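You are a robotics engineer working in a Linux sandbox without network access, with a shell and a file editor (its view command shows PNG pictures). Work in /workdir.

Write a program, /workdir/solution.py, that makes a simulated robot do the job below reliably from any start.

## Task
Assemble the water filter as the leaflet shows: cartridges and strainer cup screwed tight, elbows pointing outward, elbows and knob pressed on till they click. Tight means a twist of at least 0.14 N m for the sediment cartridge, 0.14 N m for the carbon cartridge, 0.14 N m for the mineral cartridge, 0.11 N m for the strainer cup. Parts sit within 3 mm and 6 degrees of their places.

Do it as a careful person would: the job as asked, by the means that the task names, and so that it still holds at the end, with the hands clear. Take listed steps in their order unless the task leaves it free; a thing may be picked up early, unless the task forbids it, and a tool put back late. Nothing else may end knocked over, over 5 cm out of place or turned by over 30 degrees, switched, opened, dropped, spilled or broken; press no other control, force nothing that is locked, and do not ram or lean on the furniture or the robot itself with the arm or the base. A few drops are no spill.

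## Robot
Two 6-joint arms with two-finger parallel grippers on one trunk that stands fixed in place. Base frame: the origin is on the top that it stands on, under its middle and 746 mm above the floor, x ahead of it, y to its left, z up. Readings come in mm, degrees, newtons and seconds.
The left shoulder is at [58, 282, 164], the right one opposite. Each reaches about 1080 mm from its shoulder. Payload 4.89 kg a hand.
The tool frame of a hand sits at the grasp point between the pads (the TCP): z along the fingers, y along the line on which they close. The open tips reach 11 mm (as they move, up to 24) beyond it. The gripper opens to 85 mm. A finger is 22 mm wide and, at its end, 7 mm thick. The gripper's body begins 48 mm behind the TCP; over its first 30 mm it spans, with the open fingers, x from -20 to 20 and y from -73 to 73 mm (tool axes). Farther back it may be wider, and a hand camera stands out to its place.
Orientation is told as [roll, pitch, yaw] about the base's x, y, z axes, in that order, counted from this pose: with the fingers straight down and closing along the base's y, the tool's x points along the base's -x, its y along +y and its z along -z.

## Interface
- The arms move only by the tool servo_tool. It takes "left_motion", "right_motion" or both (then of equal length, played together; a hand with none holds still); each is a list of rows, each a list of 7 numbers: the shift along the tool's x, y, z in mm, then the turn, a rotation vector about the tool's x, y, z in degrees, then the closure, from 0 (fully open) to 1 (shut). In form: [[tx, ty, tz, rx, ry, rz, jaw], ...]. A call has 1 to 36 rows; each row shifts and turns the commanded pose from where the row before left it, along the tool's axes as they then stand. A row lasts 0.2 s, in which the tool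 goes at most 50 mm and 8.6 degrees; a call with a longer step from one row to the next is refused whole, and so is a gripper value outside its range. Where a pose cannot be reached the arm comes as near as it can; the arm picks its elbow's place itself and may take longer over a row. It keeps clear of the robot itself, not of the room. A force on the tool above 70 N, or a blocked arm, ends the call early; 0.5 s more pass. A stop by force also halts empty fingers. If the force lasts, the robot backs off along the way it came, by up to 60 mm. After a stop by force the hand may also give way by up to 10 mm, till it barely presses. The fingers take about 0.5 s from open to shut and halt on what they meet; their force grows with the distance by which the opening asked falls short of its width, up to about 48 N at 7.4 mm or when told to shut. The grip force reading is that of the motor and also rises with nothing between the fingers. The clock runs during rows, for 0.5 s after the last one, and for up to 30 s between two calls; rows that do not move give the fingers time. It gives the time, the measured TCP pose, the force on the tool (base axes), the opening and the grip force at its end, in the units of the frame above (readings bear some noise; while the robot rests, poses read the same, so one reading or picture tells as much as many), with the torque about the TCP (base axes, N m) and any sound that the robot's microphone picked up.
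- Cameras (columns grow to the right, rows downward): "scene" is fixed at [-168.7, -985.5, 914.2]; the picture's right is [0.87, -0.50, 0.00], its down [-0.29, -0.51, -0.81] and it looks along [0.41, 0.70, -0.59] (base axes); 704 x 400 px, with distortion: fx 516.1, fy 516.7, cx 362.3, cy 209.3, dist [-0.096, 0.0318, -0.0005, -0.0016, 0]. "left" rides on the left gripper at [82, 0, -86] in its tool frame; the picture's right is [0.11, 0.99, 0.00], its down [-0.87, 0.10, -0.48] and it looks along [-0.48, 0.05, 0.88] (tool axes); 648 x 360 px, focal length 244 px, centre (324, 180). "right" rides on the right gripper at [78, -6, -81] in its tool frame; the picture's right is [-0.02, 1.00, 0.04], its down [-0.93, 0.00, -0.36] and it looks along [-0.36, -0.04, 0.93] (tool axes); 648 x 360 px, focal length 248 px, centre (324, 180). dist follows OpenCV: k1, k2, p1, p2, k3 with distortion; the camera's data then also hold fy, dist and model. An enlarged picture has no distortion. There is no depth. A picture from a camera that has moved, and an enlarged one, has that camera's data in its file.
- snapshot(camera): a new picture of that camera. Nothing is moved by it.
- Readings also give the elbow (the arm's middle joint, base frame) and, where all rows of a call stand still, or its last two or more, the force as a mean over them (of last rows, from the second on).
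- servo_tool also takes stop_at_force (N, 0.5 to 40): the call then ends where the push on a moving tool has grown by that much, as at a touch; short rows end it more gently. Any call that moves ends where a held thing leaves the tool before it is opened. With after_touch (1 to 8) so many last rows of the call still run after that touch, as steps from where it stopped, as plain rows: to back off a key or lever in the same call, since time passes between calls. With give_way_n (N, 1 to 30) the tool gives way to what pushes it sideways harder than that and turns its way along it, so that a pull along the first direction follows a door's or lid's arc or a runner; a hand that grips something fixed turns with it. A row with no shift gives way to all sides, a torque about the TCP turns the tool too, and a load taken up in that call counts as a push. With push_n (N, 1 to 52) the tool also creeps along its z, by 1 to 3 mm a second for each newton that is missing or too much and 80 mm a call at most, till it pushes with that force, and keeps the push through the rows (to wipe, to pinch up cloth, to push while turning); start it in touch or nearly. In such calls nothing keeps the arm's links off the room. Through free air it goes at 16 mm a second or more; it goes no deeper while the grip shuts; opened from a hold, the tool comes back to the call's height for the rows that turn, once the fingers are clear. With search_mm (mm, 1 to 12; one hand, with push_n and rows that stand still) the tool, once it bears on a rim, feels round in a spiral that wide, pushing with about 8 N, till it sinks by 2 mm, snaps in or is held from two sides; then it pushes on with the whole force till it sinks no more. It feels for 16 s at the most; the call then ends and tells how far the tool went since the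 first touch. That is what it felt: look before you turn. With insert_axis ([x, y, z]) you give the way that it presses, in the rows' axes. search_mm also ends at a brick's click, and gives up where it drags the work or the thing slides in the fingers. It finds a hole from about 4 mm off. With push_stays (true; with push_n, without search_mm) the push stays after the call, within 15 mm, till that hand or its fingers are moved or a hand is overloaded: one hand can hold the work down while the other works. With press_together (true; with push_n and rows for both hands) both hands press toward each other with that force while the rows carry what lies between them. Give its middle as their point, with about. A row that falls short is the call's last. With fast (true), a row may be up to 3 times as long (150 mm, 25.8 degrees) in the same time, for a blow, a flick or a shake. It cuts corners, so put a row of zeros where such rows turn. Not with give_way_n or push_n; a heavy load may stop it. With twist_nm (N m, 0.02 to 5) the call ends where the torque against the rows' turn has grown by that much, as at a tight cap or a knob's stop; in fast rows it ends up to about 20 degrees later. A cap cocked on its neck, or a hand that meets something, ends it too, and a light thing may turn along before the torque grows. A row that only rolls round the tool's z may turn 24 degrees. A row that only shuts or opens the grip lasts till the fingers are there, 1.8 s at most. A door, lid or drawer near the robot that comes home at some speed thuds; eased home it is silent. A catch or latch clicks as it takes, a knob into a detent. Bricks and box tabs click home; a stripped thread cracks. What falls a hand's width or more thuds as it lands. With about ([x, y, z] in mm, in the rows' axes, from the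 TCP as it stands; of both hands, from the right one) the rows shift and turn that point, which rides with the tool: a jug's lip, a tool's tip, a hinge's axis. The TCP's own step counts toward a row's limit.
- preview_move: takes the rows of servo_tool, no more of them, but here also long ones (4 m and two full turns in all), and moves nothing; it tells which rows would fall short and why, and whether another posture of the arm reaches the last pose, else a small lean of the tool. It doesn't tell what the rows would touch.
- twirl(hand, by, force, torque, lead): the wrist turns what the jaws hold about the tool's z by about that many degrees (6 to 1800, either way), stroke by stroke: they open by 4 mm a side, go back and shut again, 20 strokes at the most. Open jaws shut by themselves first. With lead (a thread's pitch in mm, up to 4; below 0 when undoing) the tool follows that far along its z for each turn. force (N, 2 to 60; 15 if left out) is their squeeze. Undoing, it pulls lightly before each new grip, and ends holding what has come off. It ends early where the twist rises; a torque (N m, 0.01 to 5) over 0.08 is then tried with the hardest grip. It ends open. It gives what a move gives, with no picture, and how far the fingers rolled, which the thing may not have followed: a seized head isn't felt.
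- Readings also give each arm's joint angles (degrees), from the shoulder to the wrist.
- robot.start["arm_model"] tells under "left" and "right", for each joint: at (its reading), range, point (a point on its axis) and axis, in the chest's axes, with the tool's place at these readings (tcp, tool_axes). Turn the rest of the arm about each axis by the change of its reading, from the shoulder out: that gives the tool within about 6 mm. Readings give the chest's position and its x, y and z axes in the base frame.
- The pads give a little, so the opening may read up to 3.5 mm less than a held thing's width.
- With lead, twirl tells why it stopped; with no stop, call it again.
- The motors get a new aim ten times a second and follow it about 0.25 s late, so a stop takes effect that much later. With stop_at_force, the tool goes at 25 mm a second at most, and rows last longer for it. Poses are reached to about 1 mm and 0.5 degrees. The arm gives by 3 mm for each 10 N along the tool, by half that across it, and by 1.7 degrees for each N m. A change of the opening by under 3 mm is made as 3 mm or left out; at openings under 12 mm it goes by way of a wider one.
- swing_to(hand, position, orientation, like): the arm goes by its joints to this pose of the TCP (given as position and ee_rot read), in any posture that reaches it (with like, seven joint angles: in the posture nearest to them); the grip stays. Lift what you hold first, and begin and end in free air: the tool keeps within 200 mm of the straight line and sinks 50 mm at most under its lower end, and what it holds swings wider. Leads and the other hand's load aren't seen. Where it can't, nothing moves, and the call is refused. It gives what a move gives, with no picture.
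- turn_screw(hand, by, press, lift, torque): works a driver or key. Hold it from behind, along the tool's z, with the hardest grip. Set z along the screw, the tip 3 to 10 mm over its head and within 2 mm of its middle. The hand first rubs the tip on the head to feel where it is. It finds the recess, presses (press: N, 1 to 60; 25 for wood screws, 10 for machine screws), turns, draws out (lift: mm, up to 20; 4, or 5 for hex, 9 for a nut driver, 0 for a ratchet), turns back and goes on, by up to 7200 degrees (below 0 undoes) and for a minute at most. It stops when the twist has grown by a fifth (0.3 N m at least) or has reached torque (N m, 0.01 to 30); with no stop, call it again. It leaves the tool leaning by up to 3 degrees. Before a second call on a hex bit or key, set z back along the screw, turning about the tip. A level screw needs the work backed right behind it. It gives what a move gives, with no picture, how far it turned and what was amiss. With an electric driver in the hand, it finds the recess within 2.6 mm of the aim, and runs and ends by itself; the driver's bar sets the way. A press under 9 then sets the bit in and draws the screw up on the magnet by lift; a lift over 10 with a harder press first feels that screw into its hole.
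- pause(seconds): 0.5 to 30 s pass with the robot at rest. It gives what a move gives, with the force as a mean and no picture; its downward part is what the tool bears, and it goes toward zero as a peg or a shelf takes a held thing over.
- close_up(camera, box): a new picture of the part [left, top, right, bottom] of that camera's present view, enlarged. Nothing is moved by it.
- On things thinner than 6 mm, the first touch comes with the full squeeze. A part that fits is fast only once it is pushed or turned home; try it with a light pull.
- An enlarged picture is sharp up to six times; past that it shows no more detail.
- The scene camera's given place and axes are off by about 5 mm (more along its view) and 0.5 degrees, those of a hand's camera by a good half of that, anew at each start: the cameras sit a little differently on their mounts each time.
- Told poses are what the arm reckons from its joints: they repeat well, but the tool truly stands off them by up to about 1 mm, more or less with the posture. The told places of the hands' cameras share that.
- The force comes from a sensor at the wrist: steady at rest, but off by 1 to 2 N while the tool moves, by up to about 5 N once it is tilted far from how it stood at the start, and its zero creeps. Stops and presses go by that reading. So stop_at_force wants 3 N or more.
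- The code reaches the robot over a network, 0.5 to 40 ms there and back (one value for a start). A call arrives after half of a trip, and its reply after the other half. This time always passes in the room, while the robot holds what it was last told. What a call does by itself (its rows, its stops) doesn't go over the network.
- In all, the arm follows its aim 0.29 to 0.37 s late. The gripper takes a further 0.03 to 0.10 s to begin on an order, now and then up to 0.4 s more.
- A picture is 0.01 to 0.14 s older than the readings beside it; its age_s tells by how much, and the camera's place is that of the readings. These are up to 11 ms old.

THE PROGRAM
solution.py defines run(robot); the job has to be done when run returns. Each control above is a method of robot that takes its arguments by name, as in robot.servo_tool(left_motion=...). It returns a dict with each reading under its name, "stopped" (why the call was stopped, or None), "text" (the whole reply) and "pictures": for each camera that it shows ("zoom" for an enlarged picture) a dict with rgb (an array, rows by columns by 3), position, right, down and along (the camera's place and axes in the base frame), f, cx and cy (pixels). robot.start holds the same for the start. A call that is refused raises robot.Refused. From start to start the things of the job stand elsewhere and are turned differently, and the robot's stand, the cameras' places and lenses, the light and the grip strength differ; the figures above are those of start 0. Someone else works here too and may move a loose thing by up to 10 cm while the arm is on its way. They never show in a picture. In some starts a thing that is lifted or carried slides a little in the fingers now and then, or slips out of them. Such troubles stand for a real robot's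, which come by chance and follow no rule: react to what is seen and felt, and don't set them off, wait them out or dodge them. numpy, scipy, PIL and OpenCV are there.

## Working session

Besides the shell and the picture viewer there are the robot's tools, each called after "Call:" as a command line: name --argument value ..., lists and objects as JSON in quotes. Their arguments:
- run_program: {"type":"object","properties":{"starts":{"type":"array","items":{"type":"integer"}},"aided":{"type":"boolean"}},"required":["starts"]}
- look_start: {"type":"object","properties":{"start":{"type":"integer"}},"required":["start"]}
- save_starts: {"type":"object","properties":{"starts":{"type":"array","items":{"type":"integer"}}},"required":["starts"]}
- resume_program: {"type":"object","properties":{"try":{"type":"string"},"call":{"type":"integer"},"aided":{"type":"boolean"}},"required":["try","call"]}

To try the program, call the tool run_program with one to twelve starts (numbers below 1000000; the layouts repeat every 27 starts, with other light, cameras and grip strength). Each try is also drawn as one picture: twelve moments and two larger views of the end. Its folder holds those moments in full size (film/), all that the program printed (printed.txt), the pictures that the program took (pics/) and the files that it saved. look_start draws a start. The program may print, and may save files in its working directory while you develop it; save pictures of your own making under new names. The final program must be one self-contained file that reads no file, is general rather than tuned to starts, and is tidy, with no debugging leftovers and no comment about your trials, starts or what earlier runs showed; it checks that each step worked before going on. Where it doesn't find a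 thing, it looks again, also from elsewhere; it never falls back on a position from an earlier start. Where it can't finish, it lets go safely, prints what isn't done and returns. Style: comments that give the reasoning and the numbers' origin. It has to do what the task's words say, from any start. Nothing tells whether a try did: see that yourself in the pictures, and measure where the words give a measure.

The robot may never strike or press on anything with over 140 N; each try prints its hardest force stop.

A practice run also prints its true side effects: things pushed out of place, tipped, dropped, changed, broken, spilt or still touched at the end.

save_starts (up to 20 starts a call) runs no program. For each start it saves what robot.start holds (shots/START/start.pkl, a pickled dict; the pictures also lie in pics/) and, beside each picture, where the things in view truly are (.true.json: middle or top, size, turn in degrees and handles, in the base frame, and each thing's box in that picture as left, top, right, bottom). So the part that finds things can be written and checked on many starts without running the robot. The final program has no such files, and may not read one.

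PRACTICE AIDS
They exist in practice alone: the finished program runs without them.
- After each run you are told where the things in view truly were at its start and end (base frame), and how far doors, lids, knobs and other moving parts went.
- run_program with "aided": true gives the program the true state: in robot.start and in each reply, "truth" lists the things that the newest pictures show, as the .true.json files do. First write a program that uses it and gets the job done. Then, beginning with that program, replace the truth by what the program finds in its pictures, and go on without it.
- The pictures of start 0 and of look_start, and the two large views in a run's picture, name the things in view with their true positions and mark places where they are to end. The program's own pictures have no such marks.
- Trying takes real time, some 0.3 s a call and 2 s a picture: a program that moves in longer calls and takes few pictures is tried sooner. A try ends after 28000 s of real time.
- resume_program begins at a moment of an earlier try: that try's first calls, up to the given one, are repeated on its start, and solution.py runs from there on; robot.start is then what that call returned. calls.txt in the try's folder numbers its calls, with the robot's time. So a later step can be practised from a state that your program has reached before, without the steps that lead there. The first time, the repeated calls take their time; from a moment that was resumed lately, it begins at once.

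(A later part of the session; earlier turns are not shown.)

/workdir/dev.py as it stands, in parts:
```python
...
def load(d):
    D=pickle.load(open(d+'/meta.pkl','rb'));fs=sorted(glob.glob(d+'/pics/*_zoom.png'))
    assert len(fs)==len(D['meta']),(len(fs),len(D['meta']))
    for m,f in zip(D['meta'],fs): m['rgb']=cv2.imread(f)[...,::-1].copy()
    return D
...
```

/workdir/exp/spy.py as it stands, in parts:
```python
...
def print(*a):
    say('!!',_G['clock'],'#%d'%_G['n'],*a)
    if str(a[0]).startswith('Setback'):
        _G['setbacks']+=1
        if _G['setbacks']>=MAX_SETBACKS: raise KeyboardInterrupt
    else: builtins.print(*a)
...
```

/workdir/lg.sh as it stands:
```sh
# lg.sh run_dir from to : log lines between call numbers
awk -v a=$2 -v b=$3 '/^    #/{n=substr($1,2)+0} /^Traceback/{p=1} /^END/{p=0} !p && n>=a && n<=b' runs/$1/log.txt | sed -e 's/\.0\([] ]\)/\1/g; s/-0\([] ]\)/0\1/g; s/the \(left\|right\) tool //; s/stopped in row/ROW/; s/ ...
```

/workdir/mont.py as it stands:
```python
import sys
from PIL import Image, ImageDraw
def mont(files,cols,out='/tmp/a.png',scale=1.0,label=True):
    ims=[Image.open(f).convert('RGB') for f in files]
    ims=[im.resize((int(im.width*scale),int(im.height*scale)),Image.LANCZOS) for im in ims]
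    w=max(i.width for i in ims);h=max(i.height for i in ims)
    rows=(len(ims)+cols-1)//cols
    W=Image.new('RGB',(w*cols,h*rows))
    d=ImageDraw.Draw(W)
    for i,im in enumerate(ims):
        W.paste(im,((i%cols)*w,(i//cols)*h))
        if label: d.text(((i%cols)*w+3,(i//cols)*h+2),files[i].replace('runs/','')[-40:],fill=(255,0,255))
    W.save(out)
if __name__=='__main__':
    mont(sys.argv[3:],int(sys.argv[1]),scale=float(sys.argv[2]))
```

View /tmp/a.png

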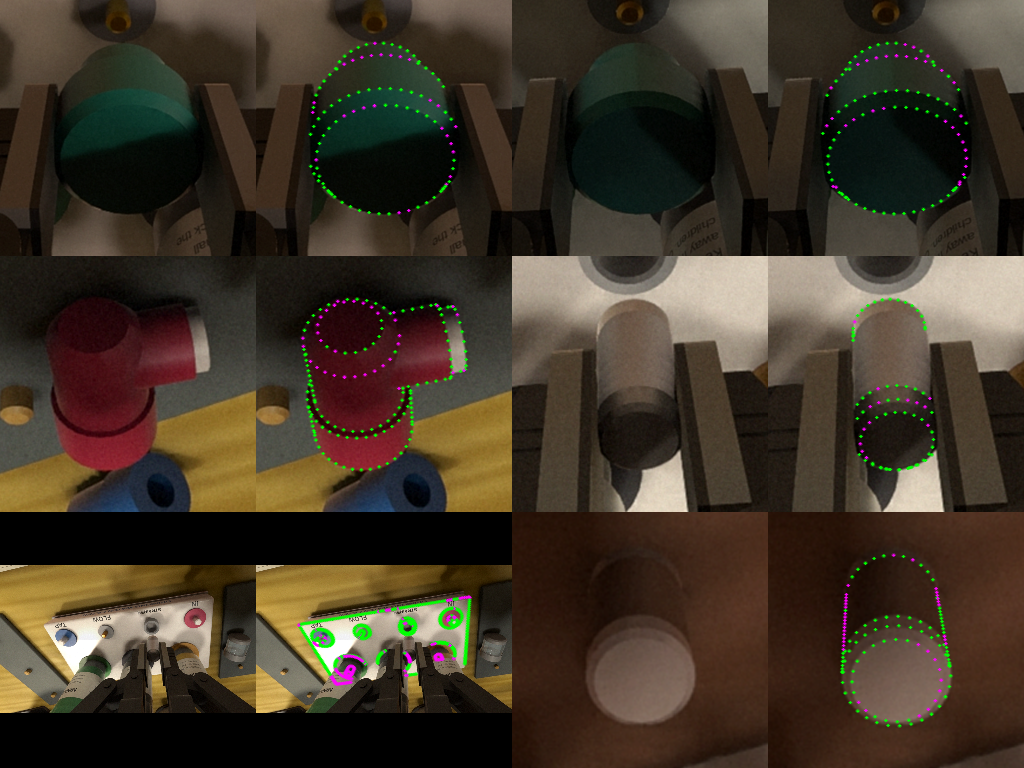

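```bash
cd /workdir && grep -m1 -B3 'stops so far' runs/014_start0/log.txt | cut -c1-220; grep -h -B1 'heard' runs/014_start0/log.txt | cut -c1-130; sh lg.sh 014_start3 278 284 100;  sh lg.sh 014_start3 299 302 100 | grep '^#'; python - <<'E'
import pickle
s=pickle.load(open('shots/3/start.pkl','rb'));print([k for k in s if not k.startswith(('left','right'))]);print(s['text'][-300:])
for i in range(27):
    s=pickle.load(open('shots/%d/start.pkl'%i,'rb'));print(i,s.get('head pan, tilt'),end='; ')
E
```

```text
    #595 1063 l n3 [230.9 90.3 77.2] [0.1 1.0 -161.1] F[-3.3 8.5 42.3] Mz0.18 w32.8/48 
    #596 1064 l n3 [230.8 90.3 73.4] [0.3 1.1 -161.5] F[-2.2 8.2 37.2] Mz0.00 w32.8/48 
    #597 1065 l n3 [230.9 90.3 73.4] [0.3 1.1 -161.5] F[-2.6 9.3 43.8] Mz-0.06 w32.8/48 
    #598 1066 l n3 [230.9 90.4 70.5] [0.8 1.1 -161.7] F[1.0 0.5 1.2] Mz-0.11 w32.8/48 : the force on the tool passed its limit at 80 N (the readings are from after the stop) stops so far: 1, the hardest at 80 N
    #591 1057 l n3 [230.5 90.5 78.6] [0.7 1.2 -161.0] F[1.1 0.5 10.5] Mz0.01 w32.8/48 
    #592 1059 l n3 [230.8 90.5 77.5] [0.4 1.0 -161.0] F[2.1 4.6 17.2] Mz0.26 w32.8/48  heard: snap
--
    #672 1192 r n3 [304.4 -121.2 77.8] [0.2 0.1 19.6] F[-5.8 -5.4 33.0] Mz0.06 w32.8/47  stops so far: 1, the hardest at 80 N
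    #673 1194 r n3 [303.8 -121.6 77.0] [-0.1 -0.1 19.5] F[-7.7 -8.7 38.2] Mz0.03 w32.8/48  heard: snap stops so far: 1, the hardes
#279 474 l n23 [218.1 401.1 539.4] [60.1 0 -35] F[0.2 -1.8 -0.4] Mz0.15 w61.1/0 
#280 475 r n2 [199.4 -496.2 538.8] [-59.8 -0.1 0.1] F[0.3 0.9 3.3] Mz-0.04 w60.2/0 
MOVE 475 #280 carbon cartridge right 35 to [260 -420 -4.7] lean 0 slant 47>53 w48.3/60.3
#281 478 r n2 [199.4 -496.2 538.8] [-59.8 -0.1 0.1] F[0.1 1 3.3] Mz-0.02 w60.2/0 
MOVE 478 #281 carbon cartridge right 35 to [260 -420 -4.7] lean 0 slant 37>68 w48.3/60.3
#282 482 r n2 [199.4 -496.2 538.8] [-59.8 -0.1 0.1] F[0.3 0.9 3] Mz-0.04 w60.2/0 
#284 489 r n29 [235.5 377.2 189.8] [31.8 -19.3 14.4] F[-1.3 0.2 0.9] Mz-0.12 w60.2/0 
#299 524 r n2 [277.7 -411.7 35.8] [0.9 67.9 27] F[0.4 -2.5 3.1] Mz-0.29 w60.8/0 
#300 527 r n8 [331.3 -385 59.9] [0.9 67.9 27] F[-0.5 -2.3 3.1] Mz-0.22 w60.8/0 
#301 555 r n2 [331.3 -385.1 59.9] [0.9 67.9 27] F[-0.3 -2.5 3.1] Mz-0.26 w60.8/0 
#302 558 r n2 [331.3 -385.1 59.9] [0.9 67.9 27] F[-0.2 -2.4 3.1] Mz-0.25 w60.8/0 
['stopped', 'text', 'clock', 'chest position', 'chest axes', 'head pan, tilt', 'pictures', 'arm_model']
torque: [0.0, 0.0, 0.0]
right_gripper_width: 85.1
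right_grip_force: 0.0
right_joint angles: [9.0, -0.7, 0.0, 90.6, 89.9, 90.0, 9.1]
right_elbow: [53.9, -413.9, 589.1]
chest position: [0.0, 0.1, 164.0]
chest axes: [[1.0, -0.0003, 0.0], [0.0003, 1.0, 0.0], [0.0, 0.0, 1.0]]
head pan, tilt: [-1.1, 62.8]
0 None; 1 None; 2 None; 3 [-1.1, 62.8]; 4 None; 5 None; 6 None; 7 None; 8 None; 9 None; 10 None; 11 None; 12 None; 13 None; 14 None; 15 None; 16 None; 17 None; 18 None; 19 None; 20 None; 21 None; 22 None; 23 None; 24 None; 25 None; 26 None; 
```

```bash
cd /workdir && ls runs/014_start3/film runs/014_start0/film | head -30 | tr '\n' ' '; python mont.py 2 0.75 shots/0/pics/000_scene.png shots/15/pics/000_scene.png shots/17/pics/000_scene.png $(ls runs/014_start3/film/* | sed -n 6p)
```

```text
runs/014_start0/film: 00_0s.png 01_44s.png 02_84s.png 03_158s.png 04_225s.png 05_321s.png 06_496s.png 07_695s.png 08_907s.png 09_1064s.png 10_1244s.png 11_1421s.png  runs/014_start3/film: 00_0s.png 01_42s.png 02_80s.png 03_132s.png 04_198s.png 05_306s.png 06_427s.png 07_589s.png 08_834s.png 09_993s.png 10_1160s.png 11_1295s.png 
```

View /tmp/a.png

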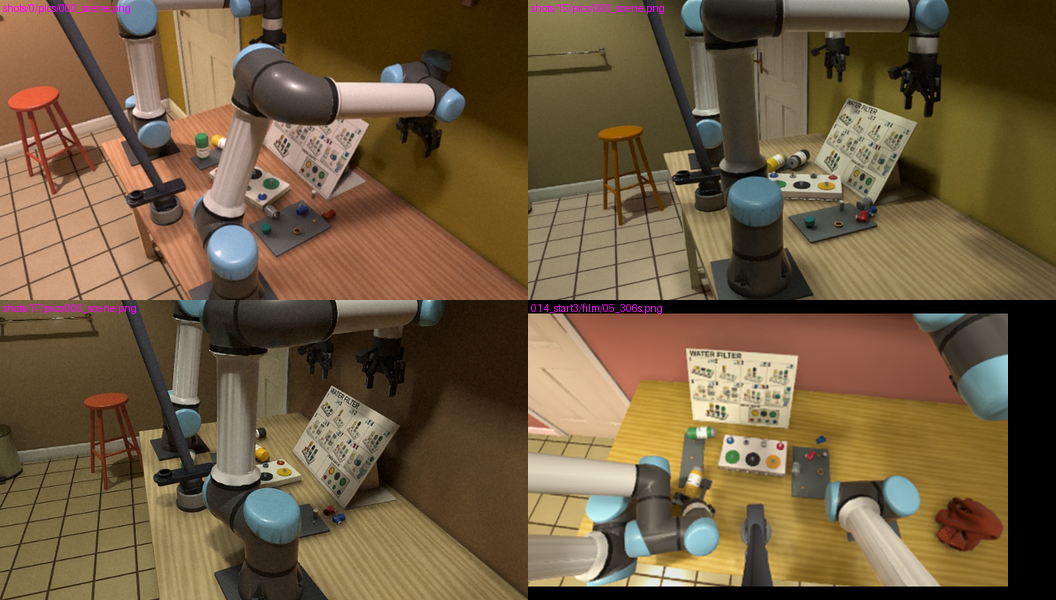

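```bash
cd /workdir && wc -l src/* && cat build.sh && cat ed.py
```

```text
   10 src/00_head.py
   69 src/10_geom.py
   86 src/15_solids.py
  108 src/20_shapes.py
  108 src/25_kit.py
  118 src/30_kin.py
  114 src/35_room.py
  266 src/40_view.py
  113 src/45_table.py
  185 src/50_plan.py
  117 src/60_arms.py
   74 src/65_pilot.py
  139 src/70_look.py
  174 src/80_handle.py
   73 src/90_job.py
 1754 total
# usage: build.sh [max_setbacks]  (no argument: final build)
cd /workdir; cat src/*.py > solution.py
if [ -n "$1" ]; then echo "MAX_SETBACKS=$1" >> solution.py; cat exp/spy.py >> solution.py; fi
if [ -n "$2" ]; then cat $2 >> solution.py; fi
python -m py_compile solution.py && (python -m pyflakes solution.py 2>/dev/null; true)
import glob
def rep(n,*pairs):
    f=glob.glob('/workdir/src/%s*.py'%n)[0] if n[:2].isdigit() else n;s=open(f).read()
    for a,b in zip(pairs[::2],pairs[1::2]):
        if isinstance(a,tuple):
            i=s.index(a[0]);j=s.index(a[1],i) if a[1] else len(s);s=s[:i]+b+s[j:]
        else:
            assert s.count(a)==1,(f,s.count(a),a);s=s.replace(a,b)
    open(f,'w').write(s)
```

```bash
cd /workdir && cat src/00_head.py src/10_geom.py src/15_solids.py src/20_shapes.py src/25_kit.py
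```

```text
"""Assembles the water filter in the order of its leaflet."""
import contextlib
import functools
import itertools
import math

import cv2
import numpy as np
from scipy.spatial.transform import Rotation


# ---------------------------------------------------------------------------
# Poses (4 x 4 matrices in the base frame; mm and degrees throughout)
# ---------------------------------------------------------------------------

X, Y, Z = np.eye(3)
DOWN = np.diag([-1.0, 1.0, -1.0])  # the tool's axes when its orientation reads zero


def unit(v):
    return v / np.maximum(np.linalg.norm(v, axis=-1, keepdims=True), 1e-9)


def rot(axis, degrees):
    return cv2.Rodrigues(unit(np.asarray(axis, float)) * math.radians(degrees))[0]


def pose(turn=np.eye(3), place=(0, 0, 0)):
    frame = np.eye(4)
    frame[:3, :3], frame[:3, 3] = turn, place
    return frame


def inverse(frame):
    return pose(frame[:3, :3].T, -frame[:3, :3].T @ frame[:3, 3])


def carry(frame, points):
    """Points given in a frame, told in the frame's parent."""
    return np.asarray(points, float) @ frame[:3, :3].T + frame[:3, 3]


def shifted(frame, by):
    return pose(frame[:3, :3], frame[:3, 3] + by)


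def turned(frame, turn, about):
    return pose(turn @ frame[:3, :3], about + turn @ (frame[:3, 3] - about))


def turn_vector(turn):
    return Rotation.from_matrix(turn).as_rotvec(degrees=True)


def angle_between(a, b):
    return math.degrees(math.acos(np.clip(unit(a) @ unit(b), -1, 1)))


def turn_onto(a, b):
    """The smallest turn that takes direction a to direction b."""
    return rot(np.cross(a, b), angle_between(a, b))


def heading(v):
    return math.degrees(math.atan2(v[1], v[0]))


def wrapped(degrees):
    return (degrees + 180) % 360 - 180


def lattice(*axes):
    return np.stack(np.meshgrid(*axes, indexing="ij"), -1).reshape(-1, len(axes)).astype(float)


def spaced(low, high, step):
    """Even steps from low to high, both included, none longer than step."""
    return np.linspace(low, high, math.ceil(np.linalg.norm(np.subtract(high, low)) / step) + 1)



# ---------------------------------------------------------------------------
# Solids: what is in the way of a hand or of a line of sight
# ---------------------------------------------------------------------------

FAR = 3000.0


class Solid:
    """A box whose upright edges are rounded by `radius` and that is padded all round by `skin`.
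    With no length and width it is a cylinder (radius) or a capsule (skin). Lines of sight see a
    cylinder as a cone whose radius grows by `taper` for each mm of height."""

    def __init__(self, frame, half, radius=0.0, skin=0.0, taper=0.0):
        self.frame, self.half = frame, np.array(half, float)
        self.radius, self.skin, self.taper = radius, skin, taper

    def placed(self, frame, scale=1.0, padding=0.0):
        return Solid(frame @ pose(self.frame[:3, :3], scale * self.frame[:3, 3]), scale * self.half,
                     scale * self.radius, scale * self.skin + padding, self.taper)


def block(frame, low, high):
    return Solid(frame @ pose(place=np.add(low, high) / 2), np.subtract(high, low) / 2)


def drum(frame, radius, low, high, taper=0.0):
    return Solid(frame @ pose(place=(low + high) / 2 * Z), (high - low) / 2 * Z, radius, 0, taper)


def rod(a, b, radius):
    along = unit(b - a)
    across = unit(np.cross(along, [0.3, 0.5, 0.7]))
    frame = pose(np.c_[across, np.cross(along, across), along], (a + b) / 2)
    return Solid(frame, np.linalg.norm(b - a) / 2 * Z, skin=radius)


def corner_distance(a, b):
    return np.sqrt(np.maximum(a, 0) ** 2 + np.maximum(b, 0) ** 2) + np.minimum(np.maximum(a, b), 0)


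class Obstacles:
    """Many solids, packed so that one array operation deals with all of them."""

    def __init__(self, solids):
        self.axes = np.array([s.frame[:3, :3] for s in solids], np.float32)
        self.origin = np.array([s.frame[:3, 3] @ s.frame[:3, :3] for s in solids], np.float32)
        self.half = np.array([s.half for s in solids], np.float32)
        self.radius, self.skin, self.taper = np.array(
            [(s.radius, s.skin, s.taper) for s in solids], np.float32).T

    def distances(self, points, which=slice(None)):
        """Signed distance of each solid (rows) to each point (columns)."""
        local = np.asarray(points, np.float32) @ self.axes[which] - self.origin[which, None]
        over = np.abs(local) - self.half[which, None]
        flat = corner_distance(over[..., 0], over[..., 1]) - self.radius[which, None]
        return corner_distance(flat, over[..., 2]) - self.skin[which, None]

    def gap(self, balls, enough=30.0):
        """The least room between these balls (x, y, z, radius) and the solids, up to `enough`."""
        middle = balls[:, :3].mean(axis=0)
        extent = (np.linalg.norm(balls[:, :3] - middle, axis=1) + balls[:, 3]).max()
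        near = self.distances(middle[None])[:, 0] < extent + enough
        if not near.any():
            return enough
        return min(enough, float((self.distances(balls[:, :3], near) - balls[:, 3]).min()))

    def hide(self, points, eyes, shrink=0.1):
        """Which points a solid hides from their eyes. Solids shrink a little, so that points on
        their surface stay in sight."""
        start = np.asarray(points, np.float32) @ self.axes - self.origin[:, None]
        way = np.asarray(eyes - points, np.float32) @ self.axes + np.float32(1e-6)
        is_round = ~self.half[:, :2].any(axis=1)
        extent = self.half + self.skin[:, None] - shrink + np.outer(is_round, [FAR, FAR, 0])
        middle, spread = -start / way, extent[:, None].astype(np.float32) / np.abs(way)
        enter = np.maximum.reduce([*(middle - spread).T, 0 * middle.T[0]]).T
        leave = np.minimum.reduce([*(middle + spread).T, 0 * middle.T[0] + 1]).T
        # Along the line, (distance from the axis)^2 - (the cone's radius)^2 is a t^2 + 2 b t + c.
        girth = np.where(is_round, self.radius + self.skin - shrink, 2 * FAR)[:, None]
        girth, growth = girth + self.taper[:, None] * start[..., 2], self.taper[:, None] * way[..., 2]
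        a = way[..., 0] ** 2 + way[..., 1] ** 2 - growth ** 2
        b = start[..., 0] * way[..., 0] + start[..., 1] * way[..., 1] - girth * growth
        c = start[..., 0] ** 2 + start[..., 1] ** 2 - girth ** 2
        t = np.array([enter, leave, np.clip(-b / np.maximum(a, 1e-6), enter, leave)])
        return ((enter < leave) & ((a * t + 2 * b) * t + c < 0).any(axis=0)).any(axis=0)


# ---------------------------------------------------------------------------
# What the things look like
# ---------------------------------------------------------------------------

class Shape:
    """A thing's edges, colours and solids in its own frame, whose origin is under its foot."""

    def __init__(self, name, spacing):
        self.name, self.spacing = name, spacing  # spacing: mm between the samples of an edge
        self.edges = np.zeros((0, 6))  # point, direction
        self.flanks = np.zeros((0, 8))  # of round faces: point on the axis, axis, radius, taper
        self.spots, self.paints = np.zeros((0, 3)), []
        self.surface, self.solids = np.zeros((1, 3)), []

    def add_slab(self, frame, half_x, half_y, thickness):
        """A slab whose top face lies round the frame's origin."""
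        self.solids.append(block(frame, (-half_x, -half_y, -thickness), (half_x, half_y, 0)))
        corners = carry(frame, np.array([(1, 1, 0), (-1, 1, 0), (-1, -1, 0), (1, -1, 0)]) * [half_x, half_y, 0])
        for a, b in zip(corners, np.roll(corners, 1, axis=0)):
            self.edges = np.r_[self.edges, [[*point, *unit(b - a)] for point in between(a, b, self.spacing)]]

    def add_ring(self, frame, radius, z):
        out = spokes(max(12, round(math.tau * radius / self.spacing)))
        ring = np.c_[carry(frame, radius * out + z * Z), np.cross(Z, out) @ frame[:3, :3].T]
        self.edges = np.r_[self.edges, ring]

    def add_spots(self, points, paint):
        self.spots = np.r_[self.spots, points]
        self.paints += [paint] * len(points)

    def add_turned(self, frame, outline):
        """A body of revolution about the frame's z. The outline runs upward by its corners
        (radius, z, paint of the face that follows); every corner shows as a ring."""
        for (r0, z0, paint), (r1, z1, _) in zip(outline, outline[1:] + outline[-1:]):
            if r0:
                self.add_ring(frame, r0, z0)
            if z1 > z0:
                taper = (r1 - r0) / (z1 - z0)
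                self.solids.append(drum(frame, (r0 + r1) / 2, z0, z1, taper))
                for r, z in between((r0, z0), (r1, z1), self.spacing):
                    self.flanks = np.r_[self.flanks, [[*carry(frame, z * Z), *frame[:3, 2], r, taper]]]
                for r, z in spaced((r0, z0), (r1, z1), 2.5 * self.spacing):
                    self.surface = np.r_[self.surface, carry(frame, r * spokes(24) + z * Z)]
            if paint:
                for r, z in between((r0, z0), (r1, z1), 3 * self.spacing):
                    self.add_spots(carry(frame, r * spokes(math.ceil(2 * r / self.spacing)) + z * Z), paint)

    def outline(self, eyes):
        """Edge points, their directions and whether they show, for each of several eyes. A round
        face adds the two lines along which the line of sight grazes it."""
        foot, axis, radius, taper = np.split(self.flanks, [3, 6, 7], axis=1)
        sight = eyes[:, None] - foot
        along = (sight * axis).sum(axis=-1, keepdims=True)
        toward = sight - along * axis
        cosine = (radius + taper * along) / np.maximum(np.linalg.norm(toward, axis=-1, keepdims=True), 1e-6)
        grazed = np.abs(cosine[..., 0]) < 1
        aside = np.sqrt(np.maximum(1 - cosine ** 2, 0)) * np.cross(axis, unit(toward))
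        rows = [np.broadcast_to(self.edges, (len(eyes), *self.edges.shape))]
        for out in (cosine * unit(toward) + aside, cosine * unit(toward) - aside):
            rows.append(np.concatenate([foot + radius * out, unit(axis + taper * out)], axis=-1))
        points, directions = np.split(np.concatenate(rows, axis=1), 2, axis=-1)
        shows = np.c_[np.ones((len(eyes), len(self.edges)), bool), grazed, grazed]
        return points, directions, shows & self.in_sight(points, eyes)

    def in_sight(self, points, eyes):
        points, eyes = np.broadcast_arrays(points, eyes[:, None])
        hidden = Obstacles(self.solids).hide(points.reshape(-1, 3), eyes.reshape(-1, 3))
        return ~hidden.reshape(points.shape[:2])


def spokes(count):
    angles = np.arange(count) * math.tau / count
    return np.c_[np.cos(angles), np.sin(angles), np.zeros(count)]


def between(a, b, step):
    points = spaced(np.array(a, float), b, step)
    return (points[1:] + points[:-1]) / 2


class Thing:
    """A shape at a place. The whole kit comes larger or smaller by one common scale."""

    def __init__(self, shape, frame, scale):
        self.shape, self.frame, self.scale = shape, frame, scale

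    def at(self, points):
        return carry(self.frame, self.scale * np.asarray(points, float))

    def moved_to(self, frame):
        return Thing(self.shape, frame, self.scale)

    def middle(self):
        return self.at(self.shape.edges[:, 2].max() / 2 * Z)

    def surface(self):
        return self.at(self.shape.surface)

    def balls(self):
        return np.c_[self.surface(), np.full(len(self.shape.surface), 2)]

    def lean(self):
        return angle_between(self.frame[:3, 2], Z)

    def solids(self, padding=0.0):
        return [solid.placed(self.frame, self.scale, padding) for solid in self.shape.solids]


# ---------------------------------------------------------------------------
# The kit. Its sizes, at scale 1, were measured in close-ups.
# ---------------------------------------------------------------------------

DECK = 34.0  # height of the manifold's top
DISC = 2.0  # thickness of the coloured discs on it
BOARD_TOP = 10.0
ELBOW_SIDES = [rot(Y, 94) @ rot(Z, roll) for roll in (82, -82)]  # lying on collar, head and spout


class Part(Shape):
    """A loose part. It goes by its foot onto the manifold's `port` (x, y), where it is "screwed",
    "pressed" or just "set". Fingers may take it at the `grip_heights`, of which the first is best."""

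    def __init__(self, name, spacing, port, fastening, grip_heights, inset, rim, foot=DECK + DISC):
        super().__init__(name, spacing)
        self.seat, self.fastening, self.grip_heights = np.array([*port, foot]), fastening, grip_heights
        self.inset, self.rim = inset, rim
        self.spout = None  # if it has one, along its x: the heading wanted on the manifold

    def rests(self):
        """The ways in which it comes to rest, close enough together for a fit to take over."""
        yaws = [rot(Z, yaw) for yaw in range(0, 360, 12)]
        if self.spout is None:
            return [np.eye(3), rot(Y, 180)] + [yaw @ rot(X, 90) for yaw in yaws]
        return [yaw @ rest for yaw in yaws for rest in (np.eye(3), *ELBOW_SIDES)]


def cartridge(name, colour, port):
    part = Part(name, 4, port, "screwed", (96, 78, 55, 32), 12, 13)
    part.add_turned(pose(), [(7, 0, None), (19.8, 0, "grey"), (19.8, 13.2, colour), (24.2, 18, colour),
                             (24.2, 29.8, "white"), (24.2, 70.2, colour), (24.5, 104, colour),
                             (21, 110, colour), (0, 110, None)])
    return part


def mesh():
    part = Part("mesh strainer", 1.5, (-36, -42), "set", (27, 16), 9, 10.4, DECK)
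    part.add_turned(pose(), [(0, 0, None), (6.9, 0, "grey"), (7, 27, None), (7, 30.5, None),
                             (5.7, 32, "white"), (0, 32, None)])
    return part


def cup():
    part = Part("strainer cup", 2, (-36, -42), "screwed", (30, 19), 11, 10.4, DECK)
    part.add_turned(pose(), [(12, 0, None), (16.8, 0, "grey"), (16.8, 12, None), (16, 12, None),
                             (15.9, 35, "grey"), (15.9, 40.2, None), (13.5, 42, "grey"), (0, 42, None)])
    return part


def elbow(name, colour, port, spout):
    part = Part(name, 2, port, "pressed", (28, 6), 10, 12.5)
    part.add_turned(pose(), [(5.3, 0, None), (11.3, 0, colour), (11.3, 14, None), (9.7, 14, colour),
                             (9.7, 34.6, colour), (6.4, 38, colour), (0, 38, None)])
    part.add_turned(pose(rot(Y, 90), 27 * Z), [(7.8, 5, colour), (7.8, 18.8, None), (6.8, 18.8, None),
                                               (6.8, 22.1, None), (0, 22.1, None)])
    part.spout = spout
    return part


def knob():
    part = Part("flow knob", 2, (36, -42), "pressed", (20,), 9, 10.3)
    part.add_turned(pose(), [(0, 0, "teal"), (11, 0, "teal"), (11, 11.2, "teal"), (14.7, 11.2, "teal"),
                             (14.9, 23.4, None), (13.1, 26, "teal"), (0, 26, None)])
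    return part


def manifold():
    shape = Shape("manifold", 3)
    shape.add_slab(pose(place=31.5 * Z), 129.7, 69.7, 31.5)  # its rounded rim shows at this height
    shape.solids += [block(pose(), (-126, -66, 0), (126, 66, DECK)), block(pose(), (-132, -72, 0), (132, 72, 6))]
    shape.add_spots(lattice(np.arange(-120, 121, 20), [-13], [DECK]), "white")
    for x, y, radius, colour, stud, height in [
            (-80, 28, 29, "yellow", 5.3, 15), (0, 28, 29, "black", 5.3, 15), (80, 28, 29, "green", 5.3, 15),
            (-102, -42, 16, "red", 4.8, 14.5), (102, -42, 16, "blue", 4.8, 14.5), (36, -42, 12, "grey", 3.3, 12.3)]:
        shape.add_turned(pose(place=(x, y, DECK)), [(radius, 0, None), (radius, DISC, colour), (stud, DISC, None),
                                                    (stud, height, None), (0, height, None)])
    shape.add_turned(pose(place=(-36, -42, DECK)), [(11.6, 0, None), (11.6, 10.4, None), (8.5, 10.4, None)])
    return shape


def board(name, half_x, half_y, pegs):
    shape = Shape(name, 4)
    shape.add_slab(pose(place=BOARD_TOP * Z), half_x, half_y, BOARD_TOP)
    shape.add_spots(lattice(spaced(8 - half_x, half_x - 8, 25), spaced(8 - half_y, half_y - 8, 25), [BOARD_TOP]), "grey")
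    for x, y, radius in pegs:
        shape.add_turned(pose(place=(x, y, BOARD_TOP)), [(radius, 0, None), (radius, 7, None), (0, 7, None)])
    return shape


def leaflet():
    """An A3 sheet that leans back by 30 degrees, with steps for the stand behind it."""
    shape, sheet = Shape("leaflet", 6), pose(rot(X, 60), (0, 75, 135))
    shape.add_slab(sheet, 210, 150, 20)
    shape.add_spots(carry(sheet, lattice(spaced(-200, 200, 25), [-140, 0, 140], [0])), "grey")
    shape.solids += [block(pose(), (-210, front, 0), (210, 195, 1.7 * front)) for front in range(20, 141, 30)]
    return shape


MANIFOLD, LEAFLET = manifold(), leaflet()
BOARDS = (board("cartridge board", 45, 120, [(0, -80, 4.5), (0, 0, 4.5), (0, 80, 4.5)]),
          board("fittings board", 75, 105, [(30, 70, 4), (-35, -70, 4), (35, 0, 12)]))
# In the leaflet's order.
PARTS = (cartridge("sediment cartridge", "yellow", (-80, 28)), cartridge("carbon cartridge", "black", (0, 28)),
         cartridge("mineral cartridge", "green", (80, 28)), mesh(), cup(),
         elbow("red elbow", "red", (-102, -42), 180), elbow("blue elbow", "blue", (102, -42), 0), knob())
```

```bash
cd /workdir && cat src/30_kin.py src/35_room.py src/45_table.py
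```

```text
# ---------------------------------------------------------------------------
# The arms: joints, and the room that links and gripper take
# ---------------------------------------------------------------------------

HANDS = ("left", "right")
OTHER = {"left": "right", "right": "left"}
SIDE = {"left": 1, "right": -1}
MIRROR = {hand: np.diag([1.0, SIDE[hand], 1.0]) for hand in HANDS}
FULL_OPENING = 85.0

# The left arm, as robot.start["arm_model"] describes it; the right one is its mirror image.
ARM_ROOT = np.array([60.0, 420.0, 164.0])
UPPER_ARM, FOREARM, WRIST_LINK, TOOL_LENGTH = 425.0, 392.0, 100.0, 242.0
UPPER_ARM_ASIDE, FOREARM_ASIDE, WRIST_ASIDE = 138.0, 7.0, 134.0
# The model's ranges less a reserve. The fifth joint stays off 0 and 180, where the wrist locks.
JOINT_LOW = np.array([-120.0, -70.0, 12.0, -60.0, 22.0, -172.0])
JOINT_HIGH = np.array([120.0, 105.0, 160.0, 265.0, 158.0, 172.0])


def arm_frames(joints):
    """Of the left arm: its plane's axes, the elbow and wrist in them, and the wrist's axes."""
    lean, bend = np.radians([joints[1], joints[1] + joints[2]])
    plane = rot(Z, -joints[0])
    elbow = UPPER_ARM * np.array([math.sin(lean), 0, math.cos(lean)])
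    wrist = elbow + FOREARM * np.array([math.sin(bend), 0, math.cos(bend)])
    return plane, elbow, wrist, plane @ rot(Y, joints[1] + joints[2] - joints[3])


def tool_pose(hand, joints):
    plane, _, wrist, axes = arm_frames(joints)
    turn = axes @ rot(X, joints[4] - 90) @ rot(Z, joints[5]) @ DOWN
    place = (ARM_ROOT + plane @ (wrist - WRIST_ASIDE * Y) + WRIST_LINK * axes[:, 0]
             + TOOL_LENGTH * turn[:, 2])
    return pose(MIRROR[hand] @ turn @ MIRROR[hand], MIRROR[hand] @ place)


def joints_for(hand, tool):
    """The joint angles for a tool pose, elbow up and wrist unflipped; None if out of reach."""
    turn = MIRROR[hand] @ tool[:3, :3] @ MIRROR[hand]
    centre = MIRROR[hand] @ tool[:3, 3] - TOOL_LENGTH * turn[:, 2] - ARM_ROOT
    ahead_squared = centre[0] ** 2 + centre[1] ** 2 - WRIST_ASIDE ** 2
    if ahead_squared < 100.0 ** 2:  # nearer to its own axis the first joint would whip round
        return None
    ahead = math.sqrt(ahead_squared)
    swivel = heading(centre) + heading([ahead, WRIST_ASIDE])
    rest = rot(Z, -swivel) @ turn @ DOWN
    pitch = math.atan2(rest[0, 2], rest[2, 2])
    out, up = ahead - WRIST_LINK * math.cos(pitch), centre[2] + WRIST_LINK * math.sin(pitch)
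    cosine = (out ** 2 + up ** 2 - UPPER_ARM ** 2 - FOREARM ** 2) / (2 * UPPER_ARM * FOREARM)
    if abs(cosine) > 1:
        return None
    bend = math.acos(cosine)
    lean = math.atan2(out, up) - math.atan2(FOREARM * math.sin(bend), UPPER_ARM + FOREARM * cosine)
    joints = np.degrees([math.radians(wrapped(-swivel)), lean, bend, lean + bend - pitch,
                         math.acos(np.clip(rest[1, 2], -1, 1)), math.atan2(rest[1, 0], rest[1, 1])])
    return joints if np.all((joints >= JOINT_LOW) & (joints <= JOINT_HIGH)) else None


def tip_reach(opening):
    """How far the fingertips stand beyond the TCP. They swing on links of 57 mm; this gives
    the data sheet's 11 mm when open and 24 mm when shut."""
    return math.sqrt(57.15 ** 2 - (opening / 2 - 5.5) ** 2) - 32.6


def gripper_boxes(opening, lens):
    """The gripper as boxes (low corner, high corner, safety margin) in the tool's axes, pads
    first. Sizes are the data sheet's or were read off pictures of one hand by the other."""
    tip, half = tip_reach(opening), opening / 2
    finger = [((-11, half, tip - 38), (11, half + 7, tip), 0),  # pad
              ((-11, half + 7, tip - 38), (11, half + 13, tip - 6), 0),  # its backing
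              ((-16, half, tip - 55), (16, half + 31, tip - 38), 2),  # knuckle
              ((-18, 0, -66), (18, max(half + 31, half / 2 + 50), min(tip - 55, -40)), 2),  # links
              ((-20, 0, -96), (20, 63 + half / 6, -66), 2)]  # cranks
    boxes = []
    for low, high, margin in finger:
        boxes.append((np.array(low, float), np.array(high, float), margin))
        boxes.append((np.array([low[0], -high[1], low[2]], float),
                      np.array([high[0], -low[1], high[2]], float), margin))
    boxes.append((np.array([-54.0, -16, -122]), np.array([-20.0, 16, -84]), 3))  # plug housing
    boxes.append((lens + [-40, -15, -38], lens + [17, 15, 3], 6))  # camera and bracket
    return boxes


def gripper_points(opening, lens):
    """Rows of (x, y, z, radius) that cover the gripper; close-set on the fingers."""
    rows = []
    for low, high, margin in gripper_boxes(opening, lens):
        points = lattice(*(spaced(a, b, 12 if margin else 4.5) for a, b in zip(low, high)))
        points = points[np.any((points == low) | (points == high), axis=1)]
        rows.append(np.c_[points, np.full(len(points), margin)])
    rows.append([(0, 0, z, 41) for z in range(-118, -200, -16)])  # round body, 75 mm across
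    return np.vstack(rows)


def arm_links(hand, joints):
    """The links as (end, end, radius): shoulder, upper arm, elbow, forearm, three of the wrist."""
    plane, elbow, wrist, axes = arm_frames(joints)

    def at(point, aside):
        return ARM_ROOT + plane @ (point - aside * Y)

    centre = at(wrist, WRIST_ASIDE) + WRIST_LINK * axes[:, 0]
    along = -(axes @ rot(X, joints[4] - 90))[:, 2]
    links = [(ARM_ROOT, at(0 * X, 172), 66),
             (at(0 * X, UPPER_ARM_ASIDE), at(elbow, UPPER_ARM_ASIDE), 54),
             (at(elbow, 160), at(elbow, FOREARM_ASIDE), 62),
             (at(elbow, FOREARM_ASIDE), at(wrist, FOREARM_ASIDE), 42),
             (at(wrist, -15), at(wrist, WRIST_ASIDE), 44),
             (at(wrist, WRIST_ASIDE) - 20 * axes[:, 0], centre, 44),
             (centre - 32 * along, centre + 50 * along, 44)]
    return [(MIRROR[hand] @ a, MIRROR[hand] @ b, radius) for a, b, radius in links]


def link_balls(links):
    return np.vstack([np.c_[points, np.full(len(points), radius)]
                      for points, radius in ((spaced(a, b, 30), r) for a, b, r in links)])


# ---------------------------------------------------------------------------
# Keeping clear: what one arm must not meet, and ways round it
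# ---------------------------------------------------------------------------

SELF_MARGIN = 22.0  # preview_move reports a shortfall from about this near to the other links
CEILING = 765.0  # a shelf hangs on the wall from about 780 mm up


def resting_joints(swivel=0.0):
    """Folded back over its own foot with the hand turned outward, an arm leaves the table free."""
    return np.array([swivel, -45.0, 105.0, 60.0, 150.0, 0.0])


def robot_stand():
    """The fixed parts of the robot: the arms' feet on their plates, and the mast between them."""
    here = pose()
    solids = [drum(here, 64, -20, 60), drum(here, 50, 0, 110),
              block(here, (-120, -37, 85), (76, 37, 122)),
              rod(110 * Z, np.array([-220.0, 0, 820]), 42)]
    for hand in HANDS:
        foot = pose(place=MIRROR[hand] @ ARM_ROOT * [1, 1, 0])
        solids += [drum(foot, 64 + SELF_MARGIN, 0, 250), drum(foot, 78 + SELF_MARGIN, 0, 50),
                   block(foot, (-100, -100, -20), (100, 100, 2))]
    return solids


class Room:
    """What stands round one arm: the things on the table, the robot and the other arm."""

    def __init__(self, hand, things, lenses, other_joints):
        self.hand, self.lens, self.other_joints = hand, lenses[hand], other_joints
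        other = OTHER[hand]
        tool = tool_pose(other, other_joints)
        solids = [rod(a, b, radius + SELF_MARGIN) for a, b, radius in arm_links(other, other_joints)]
        for solid in [drum(tool, 40, -200, -96)] + [
                block(tool, low, high) for low, high, _ in gripper_boxes(85, lenses[other])]:
            solid.skin = SELF_MARGIN
            solids.append(solid)
        solids.append(block(pose(), (250, -FAR, CEILING), (FAR, FAR, FAR)))
        self.obstacles = Obstacles(things + solids + robot_stand())
        # The shoulder swings round low enough to meet a standing cartridge.
        self.on_table = Obstacles([solid for solid in things if solid.half[0] < FAR] + solids[-1:])
        self.grippers = {}

    def gripper(self, opening):
        key = round(opening * 2) / 2
        if key not in self.grippers:
            self.grippers[key] = gripper_points(key, self.lens)
        return self.grippers[key]

    def gap(self, joints, opening, load=None):
        """The least room left round arm, gripper and load (balls in the tool's axes)."""
        if joints is None:
            return -FAR
        links, tool = arm_links(self.hand, joints), tool_pose(self.hand, joints)
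        own_arm = [rod(a, b, radius + SELF_MARGIN - 4) for a, b, radius in links[:4]]
        gap = min(self.obstacles.gap(link_balls(links[3:])), self.on_table.gap(link_balls(links[:2])),
                  Obstacles(own_arm[:2]).gap(link_balls(links[4:])))
        if gap < -SELF_MARGIN:
            return gap
        gripper = self.gripper(opening)
        fingers = gripper[:, 3] == 0
        for group in (gripper[fingers], gripper[~fingers], load):
            if group is not None:
                balls = np.c_[carry(tool, group[:, :3]), group[:, 3]]
                gap = min(gap, self.obstacles.gap(balls, max(gap, 0)), Obstacles(own_arm).gap(balls))
        return gap

    def gap_at(self, tool, opening, load=None):
        return self.gap(joints_for(self.hand, tool), opening, load)

    def leg_is_clear(self, start, goal, opening, load):
        """Whether turning the joints evenly from start to goal keeps 12 mm of room, which covers
        the corners that the arm cuts. Near an end that has less, that end's room has to do."""
        ends = [tool_pose(self.hand, joints) for joints in (start, goal)]
        length = (np.linalg.norm(ends[1][:3, 3] - ends[0][:3, 3])
                  + 2.5 * np.abs(goal - start).max())  # a degree moves the camera about 2.5 mm
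        first, last = (min(self.gap(joints, opening, load), 12) - 1 for joints in (start, goal))
        shares = spaced(0, 1, 18 / max(length, 1))[1:-1]
        return all(self.gap(start + share * (goal - start), opening, load)
                   >= min(12, first + 0.05 * share * length, last + 0.05 * (1 - share) * length)
                   for share in np.r_[shares[::4], np.delete(shares, np.s_[::4])])

    def routes(self, start, goal, opening, load=None, cruise=0.0):
        """Ways from start to goal, as joint waypoints. Unless it is a short hop, a way runs at the
        cruising height, or as much higher as the things in between demand."""
        def raised(joints, height):
            tool = tool_pose(self.hand, joints)
            above = joints_for(self.hand, shifted(tool, max(height - tool[2, 3], 0) * Z))
            return joints if above is None else above

        def is_clear(way):
            free = min(self.gap(way[0], opening, load), self.gap(way[-1], opening, load), 8) - 0.5
            return (all(self.gap(joints, opening, load) >= free for joints in way[1:-1])
                    and all(self.leg_is_clear(a, b, opening, load) for a, b in zip(way, way[1:])))

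        def ways():
            ends = np.array([tool_pose(self.hand, joints)[:3, 3] for joints in (start, goal)])
            lowest = max(ends[:, 2].min(), cruise)
            if np.linalg.norm(ends[1] - ends[0]) < 60:
                yield [start, goal]
            for height in lowest + np.arange(0, 281, 40):
                yield [start, raised(start, height), raised(goal, height), goal]
            # Last, a detour by a third waypoint, drawn ever farther from the direct way.
            dice = np.random.default_rng(0)
            for spread in np.linspace(8, 40, 150):
                a, b = (raised(end, lowest + dice.uniform(0, 280)) for end in (start, goal))
                between = a + dice.uniform(0, 1, 6) * (b - a) + dice.normal(0, spread, 6)
                if joints_for(self.hand, tool_pose(self.hand, between)) is not None:
                    yield [start, a, np.clip(between, JOINT_LOW, JOINT_HIGH), b, goal]

        return filter(is_clear, ways())



# ---------------------------------------------------------------------------
# What is known of the table
# ---------------------------------------------------------------------------

SEEN = 0.1  # the least quality of a sighting that is believed
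TALLEST = 135.0  # the top of a large cartridge that stands on its board


def squared(thing):
    """A resting part without what is noise in its fit: if it stands, it stands straight, and a
    round one, whose roll can't be seen, has its x level."""
    turn, axis = thing.frame[:3, :3], thing.frame[:3, 2]
    if not 5 < thing.lean() < 175:
        axis = np.sign(axis[2]) * Z
    if thing.shape.spout is None:
        level = unit(np.cross(Z, axis) + 1e-6 * X)
        squaring = np.c_[level, np.cross(axis, level), axis] @ turn.T
    else:
        squaring = turn_onto(turn[:, 2], axis)
    return thing.moved_to(turned(thing.frame, squaring, thing.middle()))


class Table:
    """The things as they were last seen."""

    def __init__(self):
        self.things = {}  # by shape
        self.mounted = []  # the parts that are done; they go with the manifold
        self.surveyed = False  # if not, a loose part may be anywhere

    def height(self):
        return self.things[MANIFOLD].frame[2, 3]

    def scale(self):
        return self.things[MANIFOLD].scale

    def seated(self, part):
        """The part as it is to sit on the manifold."""
        base = self.things[MANIFOLD]
        return Thing(part, pose(base.frame[:3, :3] @ rot(Z, part.spout or 0), base.at(part.seat)), base.scale)

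    def misfit(self, thing):
        """How far a part is from its seat: mm to the side, mm above and degrees."""
        off = inverse(self.seated(thing.shape).frame) @ thing.frame
        angle = thing.lean() if thing.shape.spout is None else np.linalg.norm(turn_vector(off[:3, :3]))
        return np.linalg.norm(off[:2, 3]), off[2, 3], angle

    def is_on_port(self, thing):
        aside, above, _ = self.misfit(thing)
        return aside < 4 and above < 8 and thing.lean() < 8

    def note(self, thing):
        self.things[thing.shape] = squared(thing) if thing.shape in PARTS else thing
        self.things.update({part: self.seated(part) for part in self.mounted})

    def solids(self, without=None):
        return [solid for shape, thing in self.things.items() if shape is not without for solid in thing.solids()]

    def walls(self):
        """The wall runs close behind the leaflet's stand, askew by up to 7 degrees either way.
        Till the leaflet is seen, the arms keep out of where the two may stand."""
        if LEAFLET not in self.things:
            return [block(pose(), (490, -330, 0), (FAR, 440, 200)), block(pose(), (530, -330, 0), (FAR, 440, 275)),
                    block(pose(), (590, -FAR, -FAR), (FAR, FAR, FAR))]
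        foot = self.things[LEAFLET].at((0, 210, 0))
        return [block(pose(rot(Z, skew), foot), (0, -FAR, -FAR), (FAR, FAR, FAR)) for skew in (-7, 7)]

    def obstacles(self, without=None, margin=0.0):
        """What an arm has to keep off, all but the faces that things lie on padded by the margin.
        A margin below zero lets the fingers nudge loose parts."""
        floor = self.height() if self.surveyed else TALLEST
        solids = self.walls() + [block(pose(), (-FAR, -FAR, -FAR), (FAR, FAR, floor))]
        for shape, thing in self.things.items():
            if shape in BOARDS:
                solids += thing.solids()[:1] + thing.solids(np.clip(margin, 0, 1.5))[1:]
            elif shape is not without:
                solids += thing.solids(margin if shape in PARTS and shape not in self.mounted else max(margin, 0))
        return solids

    def spots(self, area, step, heights):
        """Places in the area (two corners) on which a part could rest without being in something."""
        spots = lattice(*(np.arange(low, high, step) for low, high in np.transpose(area)), self.height() + self.scale() * np.array(heights))
        on_deck = Obstacles(self.things[MANIFOLD].solids()[:1]).distances(spots)[0] < 8
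        spots = spots[on_deck | (spots[:, 2] < self.height() + DECK / 2)]
        for shape in self.things.keys() - set(BOARDS):
            spots = spots[Obstacles(self.things[shape].solids()).distances(spots + 8 * Z).min(axis=0) > 0]
        return spots

    def is_possible(self, thing):
        """Whether the thing would neither stick in the table or in another thing."""
        others = Obstacles([solid for shape, other in self.things.items()
                            if shape is not thing.shape and shape not in BOARDS for solid in other.solids()])
        return (thing.surface()[:, 2].min() > self.height() - 4
                and np.mean(others.distances(thing.surface()).min(axis=0) < 0) < 0.15)

    def search(self, shape, surveys):
        """Looks for a part or board in areas, given with their views, and notes it if it is there."""
        model, others, sightings = Thing(shape, pose(), self.scale()), self.solids(), []
        for area, views in surveys:
            if shape in BOARDS:
                guesses = candidates(model, [rot(Z, yaw) for yaw in range(0, 360, 4)], self.spots(area, 7, [0]), views, 7, 12)
                sightings.append(best_fit(guesses, views, FLAT, COARSE, others))
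            else:
                step = 1 + shape.spacing
                guesses = candidates(model, shape.rests(), self.spots(area, step, [0, BOARD_TOP, DECK]), views, step, 14)
                guesses = list(filter(self.is_possible, (fit(guess, views, reaches=FINE[:3]) for guess in guesses)))
                if guesses:
                    sightings.append(best_fit(guesses, views, FREE, FINE[1:], others, retries=6))
        sightings = [sighting for sighting in sightings if sighting.quality > SEEN]
        if sightings:
            self.note(max(sightings, key=lambda sighting: sighting.weight).thing)
```

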